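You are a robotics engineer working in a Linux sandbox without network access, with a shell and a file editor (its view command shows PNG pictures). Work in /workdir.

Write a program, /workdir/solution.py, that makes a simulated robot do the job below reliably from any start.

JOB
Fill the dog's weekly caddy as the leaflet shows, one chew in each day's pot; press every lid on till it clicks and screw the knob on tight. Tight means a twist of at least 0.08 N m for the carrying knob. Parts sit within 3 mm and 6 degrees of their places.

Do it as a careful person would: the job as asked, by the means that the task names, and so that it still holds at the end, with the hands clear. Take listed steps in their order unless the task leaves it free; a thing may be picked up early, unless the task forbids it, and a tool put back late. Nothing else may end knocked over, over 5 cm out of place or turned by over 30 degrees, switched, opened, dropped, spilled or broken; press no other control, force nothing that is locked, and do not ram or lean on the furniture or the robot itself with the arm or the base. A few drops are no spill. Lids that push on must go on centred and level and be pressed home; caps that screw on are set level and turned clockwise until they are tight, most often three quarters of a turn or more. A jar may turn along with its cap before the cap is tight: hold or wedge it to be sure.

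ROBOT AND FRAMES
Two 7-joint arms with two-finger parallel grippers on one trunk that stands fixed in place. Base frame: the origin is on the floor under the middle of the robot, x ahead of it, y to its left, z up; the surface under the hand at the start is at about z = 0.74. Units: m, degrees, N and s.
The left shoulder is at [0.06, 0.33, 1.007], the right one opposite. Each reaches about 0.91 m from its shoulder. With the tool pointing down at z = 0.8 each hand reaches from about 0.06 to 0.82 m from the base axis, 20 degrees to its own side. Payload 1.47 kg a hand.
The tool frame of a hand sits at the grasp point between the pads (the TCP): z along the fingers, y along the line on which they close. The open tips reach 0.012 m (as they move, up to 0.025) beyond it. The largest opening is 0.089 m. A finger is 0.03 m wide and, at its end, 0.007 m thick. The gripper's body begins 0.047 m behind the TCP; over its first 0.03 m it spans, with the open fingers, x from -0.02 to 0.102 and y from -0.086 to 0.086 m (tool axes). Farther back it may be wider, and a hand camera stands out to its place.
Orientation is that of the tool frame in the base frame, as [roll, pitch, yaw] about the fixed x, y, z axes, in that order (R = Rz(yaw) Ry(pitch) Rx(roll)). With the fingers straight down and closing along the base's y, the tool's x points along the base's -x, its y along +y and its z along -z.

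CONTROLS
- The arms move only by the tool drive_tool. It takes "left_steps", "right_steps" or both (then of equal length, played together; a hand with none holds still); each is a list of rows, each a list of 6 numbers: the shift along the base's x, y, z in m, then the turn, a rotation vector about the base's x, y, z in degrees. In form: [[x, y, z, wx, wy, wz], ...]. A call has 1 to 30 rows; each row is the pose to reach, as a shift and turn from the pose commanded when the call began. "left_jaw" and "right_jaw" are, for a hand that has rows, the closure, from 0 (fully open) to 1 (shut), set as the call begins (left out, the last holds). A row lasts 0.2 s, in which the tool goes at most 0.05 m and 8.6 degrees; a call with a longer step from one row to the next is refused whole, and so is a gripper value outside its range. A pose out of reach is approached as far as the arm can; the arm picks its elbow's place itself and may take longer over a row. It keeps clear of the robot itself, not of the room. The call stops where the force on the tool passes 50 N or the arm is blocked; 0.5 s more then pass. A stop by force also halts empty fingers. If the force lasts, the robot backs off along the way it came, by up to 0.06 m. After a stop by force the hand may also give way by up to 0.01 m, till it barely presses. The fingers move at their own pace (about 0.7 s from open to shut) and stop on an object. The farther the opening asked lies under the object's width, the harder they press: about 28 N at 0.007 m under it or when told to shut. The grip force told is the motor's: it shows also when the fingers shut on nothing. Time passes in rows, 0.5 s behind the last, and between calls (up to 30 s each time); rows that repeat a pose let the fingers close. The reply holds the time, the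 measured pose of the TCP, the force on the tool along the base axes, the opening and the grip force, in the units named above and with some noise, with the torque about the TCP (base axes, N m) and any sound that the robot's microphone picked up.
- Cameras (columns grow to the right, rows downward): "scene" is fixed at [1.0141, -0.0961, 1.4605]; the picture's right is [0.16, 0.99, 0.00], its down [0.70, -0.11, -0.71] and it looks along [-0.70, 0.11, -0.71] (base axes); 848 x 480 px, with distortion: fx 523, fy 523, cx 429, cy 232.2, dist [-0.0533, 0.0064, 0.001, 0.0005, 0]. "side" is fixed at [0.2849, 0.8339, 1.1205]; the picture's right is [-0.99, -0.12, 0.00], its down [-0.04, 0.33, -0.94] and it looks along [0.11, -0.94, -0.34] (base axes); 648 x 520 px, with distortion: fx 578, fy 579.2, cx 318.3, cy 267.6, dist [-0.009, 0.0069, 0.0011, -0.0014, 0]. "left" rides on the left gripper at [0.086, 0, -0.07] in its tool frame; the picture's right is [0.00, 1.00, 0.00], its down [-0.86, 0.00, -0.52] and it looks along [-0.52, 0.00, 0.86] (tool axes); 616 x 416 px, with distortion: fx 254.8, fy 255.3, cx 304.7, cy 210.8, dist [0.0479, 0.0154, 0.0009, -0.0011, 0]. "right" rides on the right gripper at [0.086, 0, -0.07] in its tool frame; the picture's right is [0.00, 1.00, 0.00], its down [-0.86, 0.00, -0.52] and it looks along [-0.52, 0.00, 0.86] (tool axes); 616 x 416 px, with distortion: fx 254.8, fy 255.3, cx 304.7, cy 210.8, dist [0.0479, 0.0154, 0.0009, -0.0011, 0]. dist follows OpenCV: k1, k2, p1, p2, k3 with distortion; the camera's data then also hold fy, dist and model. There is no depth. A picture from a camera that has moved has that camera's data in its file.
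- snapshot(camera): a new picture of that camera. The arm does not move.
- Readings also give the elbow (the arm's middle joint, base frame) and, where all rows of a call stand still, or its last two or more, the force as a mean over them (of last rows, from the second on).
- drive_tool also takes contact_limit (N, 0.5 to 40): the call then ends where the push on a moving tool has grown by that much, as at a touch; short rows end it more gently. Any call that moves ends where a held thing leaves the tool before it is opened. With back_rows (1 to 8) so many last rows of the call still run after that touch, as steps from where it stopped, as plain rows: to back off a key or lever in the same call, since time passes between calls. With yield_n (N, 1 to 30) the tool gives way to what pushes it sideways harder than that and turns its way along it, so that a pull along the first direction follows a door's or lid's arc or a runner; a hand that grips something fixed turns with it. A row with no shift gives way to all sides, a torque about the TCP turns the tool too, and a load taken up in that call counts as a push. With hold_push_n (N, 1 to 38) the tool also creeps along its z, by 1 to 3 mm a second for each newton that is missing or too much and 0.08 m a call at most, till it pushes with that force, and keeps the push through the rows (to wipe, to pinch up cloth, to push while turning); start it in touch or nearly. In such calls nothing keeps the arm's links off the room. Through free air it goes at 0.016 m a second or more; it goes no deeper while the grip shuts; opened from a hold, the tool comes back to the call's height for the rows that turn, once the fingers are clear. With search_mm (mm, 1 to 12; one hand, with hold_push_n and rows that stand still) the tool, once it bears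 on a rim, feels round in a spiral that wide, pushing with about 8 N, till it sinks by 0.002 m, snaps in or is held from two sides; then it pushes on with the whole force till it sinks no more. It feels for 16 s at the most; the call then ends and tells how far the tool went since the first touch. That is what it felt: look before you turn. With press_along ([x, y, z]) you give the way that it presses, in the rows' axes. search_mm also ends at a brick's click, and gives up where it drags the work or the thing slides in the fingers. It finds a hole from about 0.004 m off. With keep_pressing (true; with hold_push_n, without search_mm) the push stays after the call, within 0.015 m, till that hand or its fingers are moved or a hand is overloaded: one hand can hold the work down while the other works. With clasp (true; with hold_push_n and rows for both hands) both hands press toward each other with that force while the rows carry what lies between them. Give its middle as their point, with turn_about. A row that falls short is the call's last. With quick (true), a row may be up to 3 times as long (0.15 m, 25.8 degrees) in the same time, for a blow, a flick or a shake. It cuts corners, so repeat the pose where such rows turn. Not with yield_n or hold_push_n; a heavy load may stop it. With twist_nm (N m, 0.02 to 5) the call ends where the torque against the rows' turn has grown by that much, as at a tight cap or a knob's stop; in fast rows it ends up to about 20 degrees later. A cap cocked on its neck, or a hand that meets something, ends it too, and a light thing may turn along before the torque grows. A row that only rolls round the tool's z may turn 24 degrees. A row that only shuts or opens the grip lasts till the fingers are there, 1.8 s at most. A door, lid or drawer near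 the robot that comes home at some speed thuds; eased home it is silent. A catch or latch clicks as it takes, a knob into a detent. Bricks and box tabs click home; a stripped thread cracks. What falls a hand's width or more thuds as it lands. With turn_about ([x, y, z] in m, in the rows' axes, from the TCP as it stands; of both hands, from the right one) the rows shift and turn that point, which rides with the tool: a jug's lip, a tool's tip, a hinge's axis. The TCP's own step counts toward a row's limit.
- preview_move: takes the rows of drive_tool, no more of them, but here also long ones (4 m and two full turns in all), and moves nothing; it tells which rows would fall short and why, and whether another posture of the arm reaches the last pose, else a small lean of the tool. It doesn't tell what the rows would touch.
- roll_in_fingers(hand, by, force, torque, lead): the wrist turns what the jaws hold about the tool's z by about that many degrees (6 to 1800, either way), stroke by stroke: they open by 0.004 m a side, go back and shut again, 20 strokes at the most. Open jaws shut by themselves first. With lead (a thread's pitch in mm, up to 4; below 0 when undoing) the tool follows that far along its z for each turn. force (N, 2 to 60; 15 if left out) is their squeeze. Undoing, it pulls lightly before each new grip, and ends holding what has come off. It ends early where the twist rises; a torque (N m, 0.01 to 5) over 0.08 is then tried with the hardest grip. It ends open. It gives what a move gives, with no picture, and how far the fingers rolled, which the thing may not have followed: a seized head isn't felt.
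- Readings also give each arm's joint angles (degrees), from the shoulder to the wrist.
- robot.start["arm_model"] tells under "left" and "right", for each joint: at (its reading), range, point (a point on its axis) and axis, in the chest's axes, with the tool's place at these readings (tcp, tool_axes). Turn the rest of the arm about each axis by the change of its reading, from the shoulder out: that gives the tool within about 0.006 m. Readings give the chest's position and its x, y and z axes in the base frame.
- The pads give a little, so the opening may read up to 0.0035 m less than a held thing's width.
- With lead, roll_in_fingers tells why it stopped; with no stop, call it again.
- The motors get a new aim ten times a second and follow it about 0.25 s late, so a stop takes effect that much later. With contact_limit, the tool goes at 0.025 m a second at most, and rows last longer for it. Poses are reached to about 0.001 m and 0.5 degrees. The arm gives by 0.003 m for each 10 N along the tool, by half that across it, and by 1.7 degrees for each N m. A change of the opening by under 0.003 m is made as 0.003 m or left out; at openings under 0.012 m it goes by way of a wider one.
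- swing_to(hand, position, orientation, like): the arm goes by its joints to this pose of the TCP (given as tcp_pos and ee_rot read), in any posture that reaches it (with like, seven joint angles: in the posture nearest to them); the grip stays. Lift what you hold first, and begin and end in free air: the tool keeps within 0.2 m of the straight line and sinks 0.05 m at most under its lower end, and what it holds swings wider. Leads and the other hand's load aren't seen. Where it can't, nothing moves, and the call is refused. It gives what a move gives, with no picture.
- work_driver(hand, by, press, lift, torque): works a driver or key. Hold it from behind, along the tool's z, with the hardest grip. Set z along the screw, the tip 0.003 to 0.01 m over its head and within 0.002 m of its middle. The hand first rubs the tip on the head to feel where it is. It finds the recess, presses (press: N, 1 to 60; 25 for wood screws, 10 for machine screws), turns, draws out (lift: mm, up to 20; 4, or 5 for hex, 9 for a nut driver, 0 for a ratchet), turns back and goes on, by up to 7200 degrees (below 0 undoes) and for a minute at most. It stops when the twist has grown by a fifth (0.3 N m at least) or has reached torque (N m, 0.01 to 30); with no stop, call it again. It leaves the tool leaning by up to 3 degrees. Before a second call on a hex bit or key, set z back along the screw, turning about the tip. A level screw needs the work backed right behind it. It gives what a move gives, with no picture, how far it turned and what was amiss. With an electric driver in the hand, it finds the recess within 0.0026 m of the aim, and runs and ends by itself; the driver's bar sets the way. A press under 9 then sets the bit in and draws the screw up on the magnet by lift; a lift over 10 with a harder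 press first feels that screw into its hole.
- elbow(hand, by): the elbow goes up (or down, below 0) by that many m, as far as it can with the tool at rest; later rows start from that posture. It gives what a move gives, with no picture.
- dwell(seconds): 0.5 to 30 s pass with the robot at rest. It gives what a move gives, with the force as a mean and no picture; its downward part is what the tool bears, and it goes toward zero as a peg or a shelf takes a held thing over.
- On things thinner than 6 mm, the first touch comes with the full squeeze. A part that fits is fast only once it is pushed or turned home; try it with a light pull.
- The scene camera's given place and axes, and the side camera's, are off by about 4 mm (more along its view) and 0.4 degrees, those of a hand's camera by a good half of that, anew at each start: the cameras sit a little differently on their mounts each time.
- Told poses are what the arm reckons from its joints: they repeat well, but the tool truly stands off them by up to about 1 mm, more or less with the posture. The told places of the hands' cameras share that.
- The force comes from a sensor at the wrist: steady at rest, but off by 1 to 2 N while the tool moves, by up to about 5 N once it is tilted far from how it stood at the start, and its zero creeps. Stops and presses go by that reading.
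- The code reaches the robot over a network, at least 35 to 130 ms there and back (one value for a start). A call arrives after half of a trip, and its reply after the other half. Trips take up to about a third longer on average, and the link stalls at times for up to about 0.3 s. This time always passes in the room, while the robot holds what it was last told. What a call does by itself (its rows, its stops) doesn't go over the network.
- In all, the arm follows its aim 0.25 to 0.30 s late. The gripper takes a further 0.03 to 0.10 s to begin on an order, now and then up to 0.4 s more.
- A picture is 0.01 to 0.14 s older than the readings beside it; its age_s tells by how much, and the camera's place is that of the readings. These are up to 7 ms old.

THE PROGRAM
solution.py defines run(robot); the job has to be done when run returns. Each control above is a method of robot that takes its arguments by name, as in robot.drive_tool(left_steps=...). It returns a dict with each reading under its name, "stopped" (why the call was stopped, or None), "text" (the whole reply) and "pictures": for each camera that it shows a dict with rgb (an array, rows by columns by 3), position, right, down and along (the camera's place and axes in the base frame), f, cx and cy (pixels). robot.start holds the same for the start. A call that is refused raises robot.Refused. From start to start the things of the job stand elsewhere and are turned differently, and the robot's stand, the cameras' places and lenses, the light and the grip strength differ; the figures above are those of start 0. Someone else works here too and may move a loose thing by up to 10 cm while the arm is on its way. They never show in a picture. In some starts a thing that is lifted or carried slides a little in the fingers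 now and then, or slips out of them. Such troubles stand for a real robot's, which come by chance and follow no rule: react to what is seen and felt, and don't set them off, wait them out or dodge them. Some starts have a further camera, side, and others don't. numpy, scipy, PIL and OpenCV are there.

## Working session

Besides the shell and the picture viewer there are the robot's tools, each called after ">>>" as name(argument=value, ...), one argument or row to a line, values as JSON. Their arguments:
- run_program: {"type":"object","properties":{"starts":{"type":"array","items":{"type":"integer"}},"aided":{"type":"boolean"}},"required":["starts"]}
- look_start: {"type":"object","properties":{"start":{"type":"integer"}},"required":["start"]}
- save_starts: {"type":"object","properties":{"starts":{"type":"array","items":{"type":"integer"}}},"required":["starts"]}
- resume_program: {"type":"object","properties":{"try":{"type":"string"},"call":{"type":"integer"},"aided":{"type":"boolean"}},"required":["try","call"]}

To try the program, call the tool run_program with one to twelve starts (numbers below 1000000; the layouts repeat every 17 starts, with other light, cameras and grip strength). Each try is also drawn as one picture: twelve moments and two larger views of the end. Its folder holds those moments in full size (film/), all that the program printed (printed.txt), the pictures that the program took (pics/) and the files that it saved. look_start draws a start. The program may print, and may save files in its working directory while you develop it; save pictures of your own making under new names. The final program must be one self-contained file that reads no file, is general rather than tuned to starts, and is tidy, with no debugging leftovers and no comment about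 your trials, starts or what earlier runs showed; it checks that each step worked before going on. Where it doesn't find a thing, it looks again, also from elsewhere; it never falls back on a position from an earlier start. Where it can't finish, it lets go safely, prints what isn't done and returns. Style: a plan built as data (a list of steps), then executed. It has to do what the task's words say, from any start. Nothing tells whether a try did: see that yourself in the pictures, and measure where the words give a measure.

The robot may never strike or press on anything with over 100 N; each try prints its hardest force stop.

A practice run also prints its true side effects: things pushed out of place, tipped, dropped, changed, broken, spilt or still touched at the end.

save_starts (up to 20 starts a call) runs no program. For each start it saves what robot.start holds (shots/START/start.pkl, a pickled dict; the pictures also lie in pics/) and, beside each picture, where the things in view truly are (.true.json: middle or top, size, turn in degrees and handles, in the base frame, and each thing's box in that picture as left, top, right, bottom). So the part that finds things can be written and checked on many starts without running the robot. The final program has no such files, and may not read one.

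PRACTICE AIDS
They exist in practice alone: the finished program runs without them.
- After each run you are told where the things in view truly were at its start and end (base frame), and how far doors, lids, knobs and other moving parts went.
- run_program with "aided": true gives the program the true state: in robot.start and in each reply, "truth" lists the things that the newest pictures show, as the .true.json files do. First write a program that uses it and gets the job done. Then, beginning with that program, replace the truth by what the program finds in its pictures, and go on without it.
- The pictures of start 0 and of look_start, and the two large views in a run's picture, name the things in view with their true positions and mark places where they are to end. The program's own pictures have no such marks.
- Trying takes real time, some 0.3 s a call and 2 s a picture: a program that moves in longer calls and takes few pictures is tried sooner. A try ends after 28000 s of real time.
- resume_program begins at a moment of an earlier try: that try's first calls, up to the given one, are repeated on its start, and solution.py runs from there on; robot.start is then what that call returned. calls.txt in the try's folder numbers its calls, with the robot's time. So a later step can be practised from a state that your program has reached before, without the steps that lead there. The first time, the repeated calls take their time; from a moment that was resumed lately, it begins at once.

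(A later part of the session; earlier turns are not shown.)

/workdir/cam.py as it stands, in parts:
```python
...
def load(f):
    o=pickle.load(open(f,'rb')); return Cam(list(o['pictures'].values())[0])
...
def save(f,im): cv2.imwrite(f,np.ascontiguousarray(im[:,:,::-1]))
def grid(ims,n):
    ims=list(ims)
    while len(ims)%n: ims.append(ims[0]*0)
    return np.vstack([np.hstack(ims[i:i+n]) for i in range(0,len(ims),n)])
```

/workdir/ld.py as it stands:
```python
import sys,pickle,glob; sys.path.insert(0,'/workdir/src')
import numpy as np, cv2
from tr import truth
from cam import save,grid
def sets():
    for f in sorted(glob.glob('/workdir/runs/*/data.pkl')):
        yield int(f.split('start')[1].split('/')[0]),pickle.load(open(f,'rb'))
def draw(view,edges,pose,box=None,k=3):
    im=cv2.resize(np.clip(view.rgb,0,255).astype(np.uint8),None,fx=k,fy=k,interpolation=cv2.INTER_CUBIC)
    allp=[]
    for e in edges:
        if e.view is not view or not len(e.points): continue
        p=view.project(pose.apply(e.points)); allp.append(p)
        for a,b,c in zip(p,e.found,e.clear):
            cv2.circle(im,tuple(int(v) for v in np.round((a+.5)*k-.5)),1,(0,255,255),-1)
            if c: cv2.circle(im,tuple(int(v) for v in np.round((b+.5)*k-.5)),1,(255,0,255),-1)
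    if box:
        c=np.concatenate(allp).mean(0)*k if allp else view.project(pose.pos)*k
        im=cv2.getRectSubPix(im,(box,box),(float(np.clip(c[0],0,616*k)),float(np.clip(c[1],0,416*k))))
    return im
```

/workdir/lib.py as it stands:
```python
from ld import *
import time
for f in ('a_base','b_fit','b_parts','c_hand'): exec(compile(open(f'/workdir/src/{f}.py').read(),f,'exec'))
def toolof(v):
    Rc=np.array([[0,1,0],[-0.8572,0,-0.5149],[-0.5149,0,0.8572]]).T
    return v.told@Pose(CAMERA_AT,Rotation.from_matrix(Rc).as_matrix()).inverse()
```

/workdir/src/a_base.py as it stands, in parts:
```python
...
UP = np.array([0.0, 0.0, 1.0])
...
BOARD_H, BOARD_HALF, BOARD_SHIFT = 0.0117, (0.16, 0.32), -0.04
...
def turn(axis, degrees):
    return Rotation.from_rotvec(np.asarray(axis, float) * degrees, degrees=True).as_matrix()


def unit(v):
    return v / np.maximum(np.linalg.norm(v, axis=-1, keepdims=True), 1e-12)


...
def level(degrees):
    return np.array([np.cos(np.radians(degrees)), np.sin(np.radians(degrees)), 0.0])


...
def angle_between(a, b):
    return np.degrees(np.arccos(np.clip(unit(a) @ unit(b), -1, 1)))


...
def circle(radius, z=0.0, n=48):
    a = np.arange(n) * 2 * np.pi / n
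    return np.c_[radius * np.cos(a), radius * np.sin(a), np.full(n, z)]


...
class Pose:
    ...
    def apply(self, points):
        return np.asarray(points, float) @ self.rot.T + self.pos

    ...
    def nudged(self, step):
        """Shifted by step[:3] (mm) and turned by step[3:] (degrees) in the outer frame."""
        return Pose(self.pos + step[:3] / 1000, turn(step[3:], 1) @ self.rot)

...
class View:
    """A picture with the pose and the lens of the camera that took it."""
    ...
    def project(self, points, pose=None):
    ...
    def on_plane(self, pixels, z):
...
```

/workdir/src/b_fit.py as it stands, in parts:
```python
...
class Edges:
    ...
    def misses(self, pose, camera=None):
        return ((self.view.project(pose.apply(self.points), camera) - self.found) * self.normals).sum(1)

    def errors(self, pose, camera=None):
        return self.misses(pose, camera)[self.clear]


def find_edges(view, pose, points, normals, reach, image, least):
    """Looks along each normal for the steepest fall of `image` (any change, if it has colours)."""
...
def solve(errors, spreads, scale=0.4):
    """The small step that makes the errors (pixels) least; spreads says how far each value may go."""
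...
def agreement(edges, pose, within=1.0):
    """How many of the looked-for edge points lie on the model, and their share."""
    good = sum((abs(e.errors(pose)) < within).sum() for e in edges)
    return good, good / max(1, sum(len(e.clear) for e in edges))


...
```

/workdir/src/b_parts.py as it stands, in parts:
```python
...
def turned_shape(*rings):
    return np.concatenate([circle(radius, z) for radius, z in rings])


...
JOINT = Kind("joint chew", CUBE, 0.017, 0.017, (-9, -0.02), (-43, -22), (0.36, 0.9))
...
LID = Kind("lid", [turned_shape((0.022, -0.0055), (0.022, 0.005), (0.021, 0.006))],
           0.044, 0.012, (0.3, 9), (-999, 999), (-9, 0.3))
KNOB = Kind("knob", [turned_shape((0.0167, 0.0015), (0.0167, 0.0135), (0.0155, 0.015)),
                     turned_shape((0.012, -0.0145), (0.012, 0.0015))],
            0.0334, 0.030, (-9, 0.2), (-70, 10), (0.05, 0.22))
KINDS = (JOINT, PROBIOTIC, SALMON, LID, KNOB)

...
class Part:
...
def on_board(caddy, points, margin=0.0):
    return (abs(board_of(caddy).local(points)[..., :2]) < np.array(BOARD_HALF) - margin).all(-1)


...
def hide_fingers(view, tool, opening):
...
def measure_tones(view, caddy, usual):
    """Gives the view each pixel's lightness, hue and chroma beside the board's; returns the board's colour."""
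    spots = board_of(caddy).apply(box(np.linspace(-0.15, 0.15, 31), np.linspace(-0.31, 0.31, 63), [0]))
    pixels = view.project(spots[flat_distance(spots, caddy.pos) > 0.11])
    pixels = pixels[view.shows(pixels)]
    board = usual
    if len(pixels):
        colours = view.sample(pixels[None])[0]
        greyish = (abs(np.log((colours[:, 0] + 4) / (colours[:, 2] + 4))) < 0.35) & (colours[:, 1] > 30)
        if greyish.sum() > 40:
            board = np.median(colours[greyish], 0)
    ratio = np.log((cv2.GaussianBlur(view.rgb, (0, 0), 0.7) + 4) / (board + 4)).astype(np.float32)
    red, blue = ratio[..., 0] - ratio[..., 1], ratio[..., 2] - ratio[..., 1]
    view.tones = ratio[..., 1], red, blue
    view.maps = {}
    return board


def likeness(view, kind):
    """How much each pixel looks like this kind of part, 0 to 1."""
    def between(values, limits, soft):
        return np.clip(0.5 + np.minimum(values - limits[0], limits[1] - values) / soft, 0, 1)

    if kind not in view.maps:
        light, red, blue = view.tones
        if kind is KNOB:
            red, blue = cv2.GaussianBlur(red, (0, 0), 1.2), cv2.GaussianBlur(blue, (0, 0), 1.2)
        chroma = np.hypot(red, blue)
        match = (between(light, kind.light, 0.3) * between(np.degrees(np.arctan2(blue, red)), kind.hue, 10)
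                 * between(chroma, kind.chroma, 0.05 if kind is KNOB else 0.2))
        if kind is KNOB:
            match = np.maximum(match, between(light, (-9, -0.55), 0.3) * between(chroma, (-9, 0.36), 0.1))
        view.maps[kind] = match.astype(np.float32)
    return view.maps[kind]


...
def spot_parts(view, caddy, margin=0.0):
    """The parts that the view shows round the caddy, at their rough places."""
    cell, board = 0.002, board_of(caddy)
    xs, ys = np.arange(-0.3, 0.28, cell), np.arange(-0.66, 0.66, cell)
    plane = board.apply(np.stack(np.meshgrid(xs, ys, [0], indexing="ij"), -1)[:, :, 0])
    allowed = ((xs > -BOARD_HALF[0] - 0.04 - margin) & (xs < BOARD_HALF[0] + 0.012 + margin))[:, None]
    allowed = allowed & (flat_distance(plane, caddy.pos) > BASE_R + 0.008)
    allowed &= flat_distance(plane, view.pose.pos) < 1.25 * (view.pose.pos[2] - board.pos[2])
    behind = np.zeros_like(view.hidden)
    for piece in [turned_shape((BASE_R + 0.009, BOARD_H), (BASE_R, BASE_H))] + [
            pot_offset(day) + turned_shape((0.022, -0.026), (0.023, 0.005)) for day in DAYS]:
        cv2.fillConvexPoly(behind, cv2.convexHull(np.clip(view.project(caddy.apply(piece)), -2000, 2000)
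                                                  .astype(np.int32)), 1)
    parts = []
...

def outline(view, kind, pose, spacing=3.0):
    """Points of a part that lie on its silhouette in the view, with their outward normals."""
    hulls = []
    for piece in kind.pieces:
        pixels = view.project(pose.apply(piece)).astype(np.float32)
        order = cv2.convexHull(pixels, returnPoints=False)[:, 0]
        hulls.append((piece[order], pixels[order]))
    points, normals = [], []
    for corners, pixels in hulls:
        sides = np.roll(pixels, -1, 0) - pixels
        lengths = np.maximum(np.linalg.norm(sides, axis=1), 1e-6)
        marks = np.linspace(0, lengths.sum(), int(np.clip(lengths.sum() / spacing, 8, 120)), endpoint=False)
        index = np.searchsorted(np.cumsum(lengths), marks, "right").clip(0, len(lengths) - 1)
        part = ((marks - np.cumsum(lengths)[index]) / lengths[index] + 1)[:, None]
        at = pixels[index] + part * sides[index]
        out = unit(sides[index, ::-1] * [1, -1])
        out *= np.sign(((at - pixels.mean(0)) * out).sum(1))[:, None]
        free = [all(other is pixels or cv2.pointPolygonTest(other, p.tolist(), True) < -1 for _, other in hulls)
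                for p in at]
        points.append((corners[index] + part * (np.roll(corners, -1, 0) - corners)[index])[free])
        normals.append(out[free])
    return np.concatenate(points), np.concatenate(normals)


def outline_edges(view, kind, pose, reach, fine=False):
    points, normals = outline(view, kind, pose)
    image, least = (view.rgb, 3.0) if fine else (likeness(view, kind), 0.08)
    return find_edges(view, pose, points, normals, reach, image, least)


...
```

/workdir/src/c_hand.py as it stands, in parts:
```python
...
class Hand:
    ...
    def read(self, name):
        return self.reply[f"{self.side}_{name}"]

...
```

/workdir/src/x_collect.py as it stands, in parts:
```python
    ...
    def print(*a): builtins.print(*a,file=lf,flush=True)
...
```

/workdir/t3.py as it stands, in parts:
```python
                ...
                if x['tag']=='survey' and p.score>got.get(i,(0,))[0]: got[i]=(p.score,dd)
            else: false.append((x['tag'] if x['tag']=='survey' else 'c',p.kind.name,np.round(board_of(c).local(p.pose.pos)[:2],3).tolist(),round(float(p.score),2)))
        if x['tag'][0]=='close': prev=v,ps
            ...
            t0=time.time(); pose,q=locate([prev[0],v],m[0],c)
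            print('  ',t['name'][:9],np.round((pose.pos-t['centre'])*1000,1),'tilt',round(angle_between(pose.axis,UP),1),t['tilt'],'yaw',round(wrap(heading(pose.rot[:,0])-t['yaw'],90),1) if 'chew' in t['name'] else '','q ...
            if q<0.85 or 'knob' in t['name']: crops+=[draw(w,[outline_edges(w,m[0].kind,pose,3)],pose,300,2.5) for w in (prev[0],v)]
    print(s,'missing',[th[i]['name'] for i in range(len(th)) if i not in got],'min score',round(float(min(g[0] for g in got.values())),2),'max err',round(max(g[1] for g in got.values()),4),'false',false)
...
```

View /workdir/v/a.png

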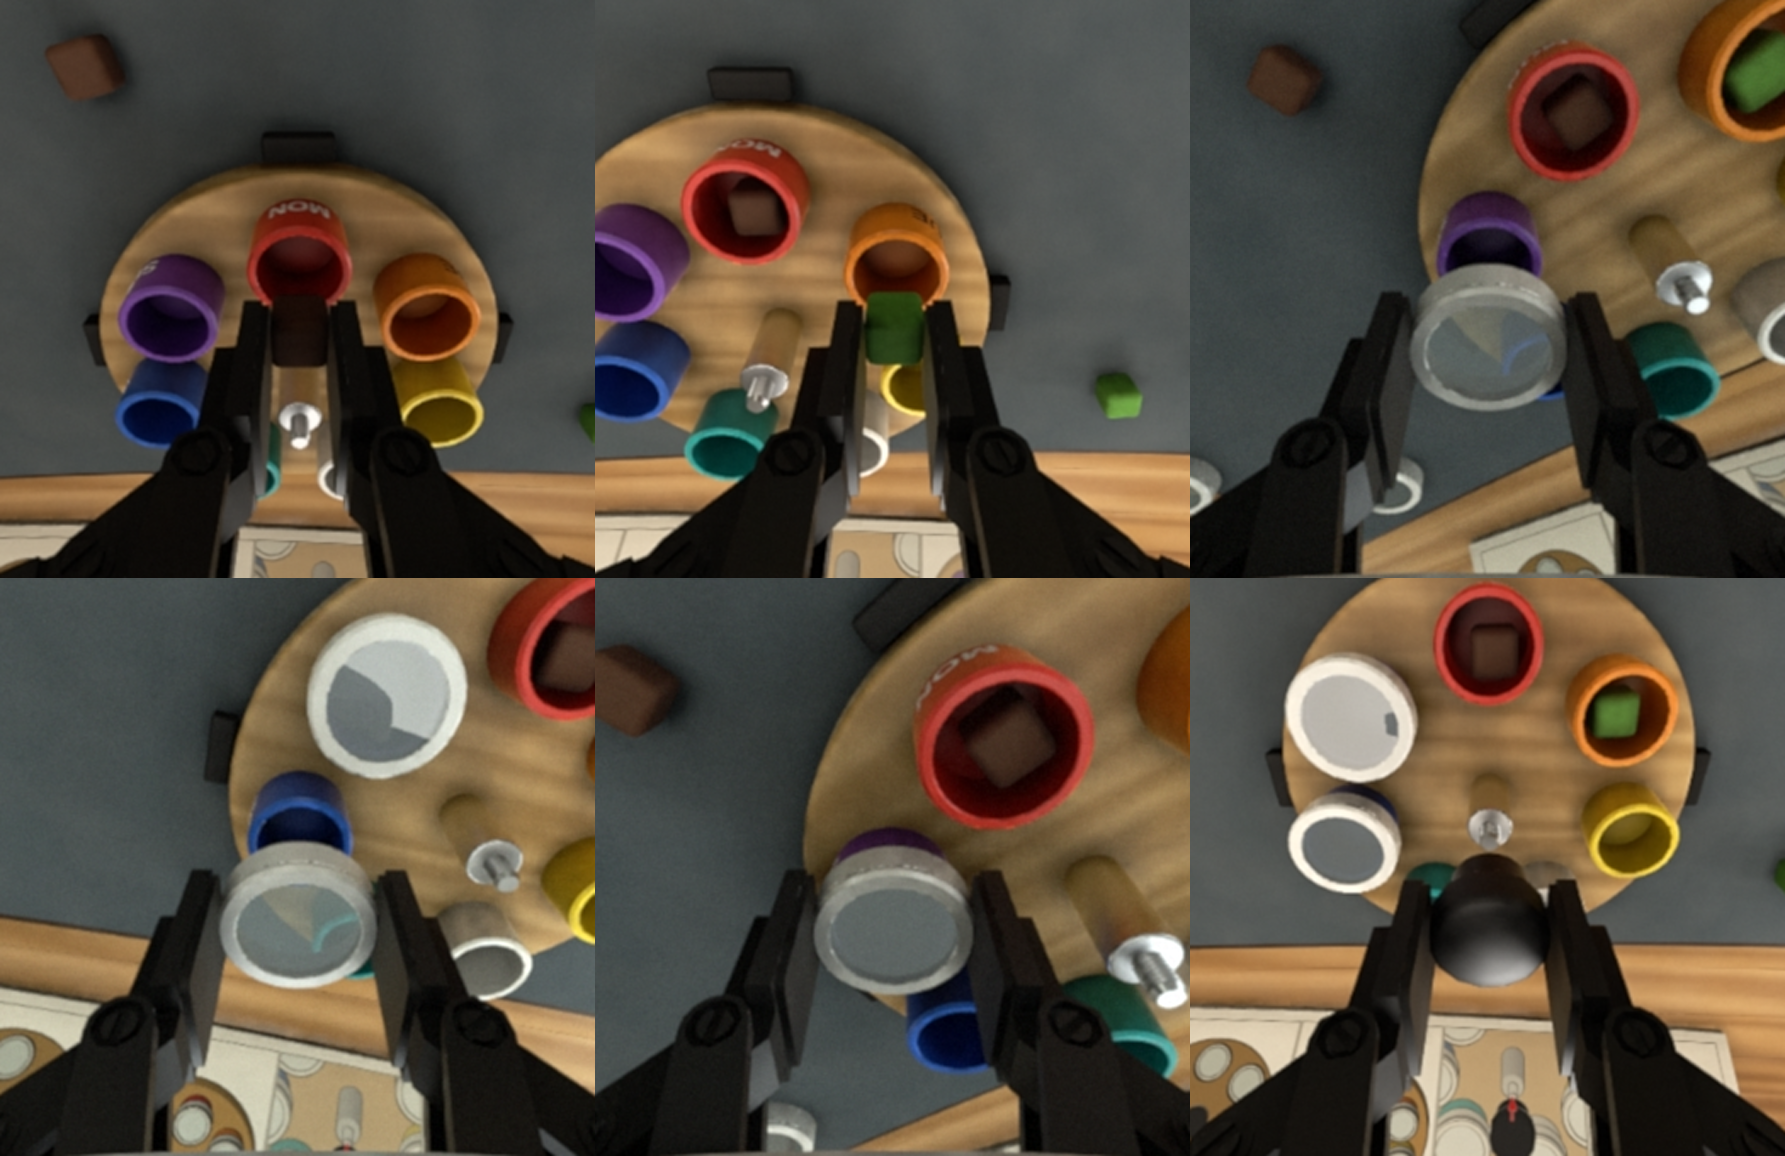

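```bash
cd /workdir && ls runs/008_start4/pics | head -5; cat runs/008_start4/calls.txt | head -5; python3 - <<'EOF'
import re
s=open('src/b_parts.py').read()
i=s.index('def outline(view')
s=s[:i]+'''def outward(pixels, along):
    normals = unit(along[:, ::-1] * [1, -1])
    return normals * np.sign(((pixels - pixels.mean(0)) * normals).sum(1))[:, None]


def outline(view, kind, pose, spacing=3.0):
    """Points of a part that lie on its silhouette in the view, with their outward normals."""
    hulls = []
    for piece in kind.pieces:
        pixels = view.project(pose.apply(piece)).astype(np.float32)
        order = cv2.convexHull(pixels, returnPoints=False)[:, 0]
        hulls.append((piece[order], pixels[order]))
    points, normals = [], []
    for corners, pixels in hulls:
        sides = np.roll(pixels, -1, 0) - pixels
        lengths = np.maximum(np.linalg.norm(sides, axis=1), 1e-6)
        marks = np.linspace(0, lengths.sum(), int(np.clip(lengths.sum() / spacing, 8, 100)), endpoint=False)
        index = np.searchsorted(np.cumsum(lengths), marks, "right").clip(0, len(lengths) - 1)
        part = ((marks - np.cumsum(lengths)[index]) / lengths[index] + 1)[:, None]
        at = pixels[index] + part * sides[index]
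        free = [all(other is pixels or cv2.pointPolygonTest(other, p.tolist(), True) < -1 for _, other in hulls)
                for p in at]
        points.append((corners[index] + part * (np.roll(corners, -1, 0) - corners)[index])[free])
        normals.append(outward(at, sides[index])[free])
    return np.concatenate(points), np.concatenate(normals)


def part_edges(view, kind, pose, reach, coarse=False, held=False):
    """A part's edges: coarsely by its colour, else by any contrast. Its foot is lost in shadow unless held."""
    points, normals = outline(view, kind, pose)
    if not held:
        lit = points @ pose.rot[2] > (kind.points @ pose.rot[2]).min() + 0.4 * kind.height
        points, normals = points[lit], normals[lit]
    if coarse:
        return find_edges(view, pose, points, normals, reach, likeness(view, kind), 0.08)
    if kind is LID:
        pixels = view.project(pose.apply(LID_WINDOW))
        points = np.r_[points, LID_WINDOW]
        normals = np.r_[normals, outward(pixels, np.roll(pixels, -1, 0) - np.roll(pixels, 1, 0))]
    return find_edges(view, pose, points, normals, reach, view.rgb, 2.5)


def fit_part(views, kind, pose, spreads, coarse=(9, 6, 4), fine=(3, 2), held=False):
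    """The pose that puts the part's outline on its edges in the views, and the share of it that fits."""
    for stage, reach in enumerate(coarse + fine):
        edges = [part_edges(view, kind, pose, reach, stage < len(coarse), held) for view in views]
        if sum(e.clear.sum() for e in edges) < 10:
            return pose, 0.0
        pose = pose.nudged(solve(lambda s: np.concatenate([e.errors(pose.nudged(s)) for e in edges]),
                                 spreads, max(0.6, reach / 4)))
    return pose, min(agreement([part_edges(view, kind, pose, 3, held=held)], pose, 1.2)[1] for view in views)


def resting(kind, pos, rot, floor):
    return Pose(np.r_[pos[:2], floor - (kind.points @ rot[2]).min()], rot)


def locate(views, part, caddy):
    """The part's exact pose from close views: flat on the board or the table, else leaning or lying."""
    kind, pos = part.kind, part.pose.pos
    floors = [caddy.pos[2] + h for h, possible in ((BOARD_H, on_board(caddy, pos, -0.012)),
                                                   (0, not on_board(caddy, pos, 0.005))) if possible]
    spin = 30 if kind.is_chew else 0
    turns = [turn(UP, yaw) for yaw in ((0, 30, 60) if kind.is_chew else (0,))]
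    flat = max((fit_part(views, kind, resting(kind, pos, rot, floor), [10, 10, 0.5, 0, 0, spin])
                for floor in floors for rot in turns), key=lambda fit: fit[1])
    if flat[1] > 0.8:
        return flat
    tilt = 73 if kind is KNOB else 27
    guesses = [Pose(pos, turn(level(way), tilt) @ flat[0].rot) for way in range(0, 360, 45 if kind is KNOB else 90)]
    loose = max((fit_part(views, kind, guess, [10, 10, 10, 20, 20, spin], (9, 6, 4, 4)) for guess in guesses),
                key=lambda fit: fit[1])
    return loose if loose[1] > flat[1] + 0.15 and angle_between(loose[0].axis, UP) > 8 else flat
'''
s=s.replace('KINDS = (JOINT','LID_WINDOW = circle(0.0165, 0.006)\nKINDS = (JOINT')
s=s.replace('''    view.tones = ratio[..., 1], red, blue
    view.maps = {}
''','''    view.tones = ratio[..., 1], red, blue
    view.maps = {}
    rows, columns = view.hidden.shape
    coarse = np.stack(np.meshgrid(np.arange(1.5, columns, 4), np.arange(1.5, rows, 4)), -1)
    off_board = ~on_board(caddy, view.on_plane(coarse, caddy.pos[2] + BOARD_H), -0.006)
    view.off_board = cv2.resize(off_board.astype(np.float32), (columns, rows))
''')
s=s.replace('''            match = np.maximum(match, between(light, (-9, -0.55), 0.3) * between(chroma, (-9, 0.36), 0.1))
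''','''            dark = between(light - 0.8 * view.off_board, (-9, -0.55), 0.3)
            match = np.maximum(match, dark * between(chroma, (-9, 0.36), 0.1))
''')
s=s.replace("xs > -BOARD_HALF[0] - 0.04 - margin","xs > -BOARD_HALF[0] - 0.031 - margin")
open('src/b_parts.py','w').write(s)
t=open('t3.py').read()
t=t.replace("outline_edges(w,m[0].kind,pose,3)","part_edges(w,m[0].kind,pose,3)").replace("if q<0.85 or","if q<0.8 or")
t=t.replace("            else: false.append","            elif p.score>0.4: false.append")
t=t.replace("'t',round(time.time()-t0,1))","'t',round(time.time()-t0,1),'res',[np.round([np.median(e.misses(pose)[:-48]),np.median(e.misses(pose)[-48:])] if m[0].kind is LID else np.median(e.misses(pose)),2).tolist() for e in [part_edges(w,m[0].kind,pose,3) for w in (prev[0],v)]])")
open('t3.py','w').write(t)
EOF
time python3 t3.py 2>&1 | cut -c1-250
```

```text
000_left.json
000_left.png
000_right.json
000_right.png
000_scene.json
1 3.8 s swing_to
2 6.7 s swing_to
3 10.2 s drive_tool
4 10.3 s snapshot
5 13.4 s drive_tool
   probiotic [-0.2  0.3 -0.6] tilt 0.0 90 yaw -7.6 q 0.86 t 0.1 res [0.05, 0.09]
   window li [0.1 0.5 0.7] tilt 25.9 24 yaw  q 0.91 t 0.3 res [[-0.07, -0.44], [-0.15, -0.38]]
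   carrying  [-0.3  0.9 -3. ] tilt 0.0 0 yaw  q 0.58 t 0.5 res [0.19, 0.8]
   joint che [ 0.1  1.1 -1.4] tilt 0.0 0 yaw -2.3 q 0.86 t 0.1 res [0.11, 0.07]
   window li [ 0.2  0.9 -0.3] tilt 31.4 33 yaw  q 0.94 t 0.3 res [[-0.15, -0.62], [0.06, -0.02]]
   joint che [-0.6  0.8 -0.4] tilt 0.0 0 yaw -0.8 q 0.94 t 0.1 res [0.24, 0.01]
1 missing [] min score 0.79 max err 0.0038 false []
   carrying  [ 1.2 -0.6 -1.4] tilt 73.8 73 yaw  q 0.84 t 0.6 res [0.29, 0.17]
   joint che [ 0.5  0.1 -1. ] tilt 0.0 0 yaw -0.6 q 0.95 t 0.1 res [0.06, 0.03]
   window li [ 0.8 -0.8 -0.1] tilt 31.0 27 yaw  q 0.82 t 0.3 res [[-0.23, -0.37], [-0.04, -0.36]]
   window li [ 0.7 -0.8 -0.1] tilt 0.0 0 yaw  q 0.83 t 0.1 res [[-0.27, -0.75], [0.39, -0.3]]
2 missing [] min score 0.74 max err 0.0075 false []
   joint che [-1.  -0.3 -1.7] tilt 0.0 0 yaw -0.7 q 0.94 t 0.1 res [0.04, 0.04]
   probiotic [-0.9 -0.1 -0.7] tilt 0.0 0 yaw 0.7 q 0.9 t 0.1 res [0.07, 0.12]
   carrying  [ 0.7 -1.1 -3.2] tilt 0.0 0 yaw  q 0.83 t 0.0 res [0.3, 0.32]
   joint che [ 0.2 -0.8 -1.1] tilt 0.0 0 yaw -0.8 q 0.91 t 0.2 res [0.12, 0.07]
10 missing [] min score 0.74 max err 0.0052 false []
   joint che [-0.9  0.6 -0.9] tilt 0.0 90 yaw 1.0 q 1.0 t 0.1 res [-0.04, 0.03]
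   carrying  [-1.   0.7 -2.6] tilt 0.0 0 yaw  q 0.54 t 0.6 res [0.3, 0.5]
   probiotic [-1.2  1.2  0.1] tilt 0.0 0 yaw 1.4 q 0.92 t 0.1 res [0.02, 0.01]
   window li [0.4 1.2 0.4] tilt 20.5 22 yaw  q 0.93 t 0.2 res [[-0.15, -0.75], [-0.04, -0.38]]
   probiotic [ 0.1  0.5 -0.9] tilt 0.0 0 yaw 0.4 q 0.97 t 0.1 res [0.09, 0.16]
13 missing [] min score 0.8 max err 0.0039 false []
   probiotic [-1.3 -0.1 -0.3] tilt 0.0 0 yaw -0.5 q 1.0 t 0.1 res [0.05, -0.02]
   window li [-0.2  0.6  0.8] tilt 23.0 24 yaw  q 0.98 t 0.3 res [[0.07, -0.7], [-0.13, -0.36]]
   window li [-0.9  0.2 -0.5] tilt 21.5 23 yaw  q 0.96 t 0.2 res [[-0.15, -0.72], [0.03, -0.17]]
   window li [-0.7 -0.4 -0.6] tilt 23.3 25 yaw  q 0.99 t 0.2 res [[-0.22, -0.66], [-0.09, -0.1]]
   joint che [ 1.2  0.1 -7. ] tilt 18.6 0 yaw -0.3 q 0.35 t 0.3 res [-0.02, 0.03]
15 missing [] min score 0.75 max err 0.0035 false [('c', 'joint chew', [-0.056, -0.132], 0.87)]
   carrying  [-0.3  0.9 -2.8] tilt 0.0 0 yaw  q 0.68 t 0.6 res [0.23, 0.63]
   probiotic [-0.3  0.7 -0.4] tilt 0.0 0 yaw -0.5 q 1.0 t 0.1 res [0.14, -0.06]
   window li [-0.   0.8 -0.2] tilt 33.1 34 yaw  q 0.94 t 0.2 res [[-0.0, -0.45], [-0.18, -0.66]]
   window li [0.2 1.3 0.6] tilt 23.3 25 yaw  q 0.99 t 0.3 res [[-0.07, -0.58], [-0.01, -0.15]]
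   joint che [-0.2  1.  -0.5] tilt 0.0 0 yaw -0.4 q 0.88 t 0.1 res [0.1, 0.1]
16 missing [] min score 0.65 max err 0.0025 false [('c', 'lid', [-0.002, -0.246], 0.41)]
   joint che [ 0.7  0.1 -0.5] tilt 0.0 90 yaw 7.0 q 1.0 t 0.1 res [-0.03, 0.03]
   carrying  [ 0.   0.9 -2.2] tilt 0.0 0 yaw  q 0.73 t 0.5 res [0.26, 0.37]
   joint che [ 0.2  0.5 -0.3] tilt 0.0 0 yaw -0.3 q 1.0 t 0.1 res [0.08, 0.13]
   window li [ 0.4  0.5 -0.1] tilt 26.1 27 yaw  q 0.93 t 0.2 res [[0.05, -0.61], [0.06, -0.7]]
   window li [ 0.1  1.1 -0.3] tilt 28.1 26 yaw  q 0.83 t 0.2 res [[-0.14, -0.72], [-0.04, -0.7]]
   joint che [ 0.3  1.1 -0.3] tilt 0.0 0 yaw 0.1 q 0.92 t 0.1 res [0.06, 0.06]
4 missing [] min score 0.66 max err 0.0037 false [('c', 'joint chew', [-0.182, 0.018], 0.43)]
   probiotic [-0.3 -1.9 -0.7] tilt 0.0 90 yaw 1.0 q 0.88 t 0.1 res [0.13, 0.09]
   carrying  [-0.3 -1.3 -2.3] tilt 0.0 0 yaw  q 0.62 t 0.6 res [0.19, 0.49]
   joint che [-0.3 -1.3 -0.9] tilt 0.0 0 yaw 0.1 q 0.86 t 0.1 res [0.1, 0.07]
  MISSED joint chew
   salmon ch [0.1 0.2 0.7] tilt 0.0 0 yaw -0.2 q 0.91 t 0.1 res [0.19, -0.07]
6 missing [] min score 0.62 max err 0.0041 false []
real	0m39.235s
user	0m37.866s
sys	0m1.712s
```

```bash
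cd /workdir && sed -i 's/LID_WINDOW = circle(0.0165, 0.006)/LID_WINDOW = circle(0.0168, 0.006)/; s/xs > -BOARD_HALF\[0\] - 0.031 - margin/xs > -BOARD_HALF[0] - 0.036 - margin/' src/b_parts.py && cat > t4.py <<'EOF'
from lib import *
seats=pickle.load(open('seats.pkl','rb')); K=[]
for s,d in sets():
    prev=None
    for x in d:
        if x['tag'] in('cal','survey') or 'knob' not in x['tag'][1]['name']: continue
        a=seats[s,x['side']]; seat,c=Pose(*a[:2]),Pose(*a[2:])
        v=View(x['pic'],seat); hide_fingers(v,toolof(v),x['w']); measure_tones(v,c,np.array([75,80,80]))
        if x['tag'][0]=='close': prev=v
        else: K.append((s,[prev,v],x['tag'][1],c))
print(K[0][2])
crops=[]
for s,vs,t,c in K:
    for v in vs:
        p=v.project(np.array(t['centre'])); im=np.clip((v.rgb-10)*2.5,0,255).astype(np.uint8)
        crops.append(cv2.resize(cv2.getRectSubPix(im,(110,110),tuple(map(float,p))),(330,330),interpolation=cv2.INTER_CUBIC))
save('v/a.png',grid(crops[:12],6))
for r in (0.0163,0.0167,0.017):
  for zs,rt in ((0.0135,-0.0012),(0.012,-0.002),(0.011,-0.004),(0.009,-0.005)):
    KNOB.pieces[0]=turned_shape((r,0.0015),(r,zs),(r+rt,0.015))
    out=[]
    for s,vs,t,c in K:
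        if t['tilt']>5: continue
        p,q=fit_part(vs,KNOB,Pose(np.array(t['centre'])),[10,10,0.5,0,0,0])
        out.append(((p.pos[2]-t['centre'][2])*1000,q,*[np.median(part_edges(v,KNOB,p,3).misses(p)) for v in vs]))
    print(r,zs,rt,np.round(np.mean(out,0),2))
EOF
python3 t4.py
```

```text
{'name': 'carrying knob', 'centre': [0.459, 0.163, 0.767], 'size': [0.034, 0.034, 0.03], 'yaw': 123.0, 'tilt': 0, 'foot_top_z': [0.752, 0.782]}
0.0163 0.0135 -0.0012 [-1.23  0.78 -0.    0.23]
0.0163 0.012 -0.002 [-0.12  0.82 -0.05  0.13]
0.0163 0.011 -0.004 [ 1.16  0.81 -0.02  0.05]
0.0163 0.009 -0.005 [ 2.89  0.77 -0.03 -0.02]
0.0167 0.0135 -0.0012 [-2.62  0.68  0.26  0.5 ]
0.0167 0.012 -0.002 [-1.4   0.72  0.21  0.34]
0.0167 0.011 -0.004 [-0.32  0.74  0.22  0.22]
0.0167 0.009 -0.005 [1.31 0.73 0.18 0.03]
0.017 0.0135 -0.0012 [-4.12  0.58  0.38  0.62]
0.017 0.012 -0.002 [-2.83  0.61  0.34  0.54]
0.017 0.011 -0.004 [-1.6   0.64  0.38  0.5 ]
0.017 0.009 -0.005 [-0.06  0.65  0.32  0.08]
```

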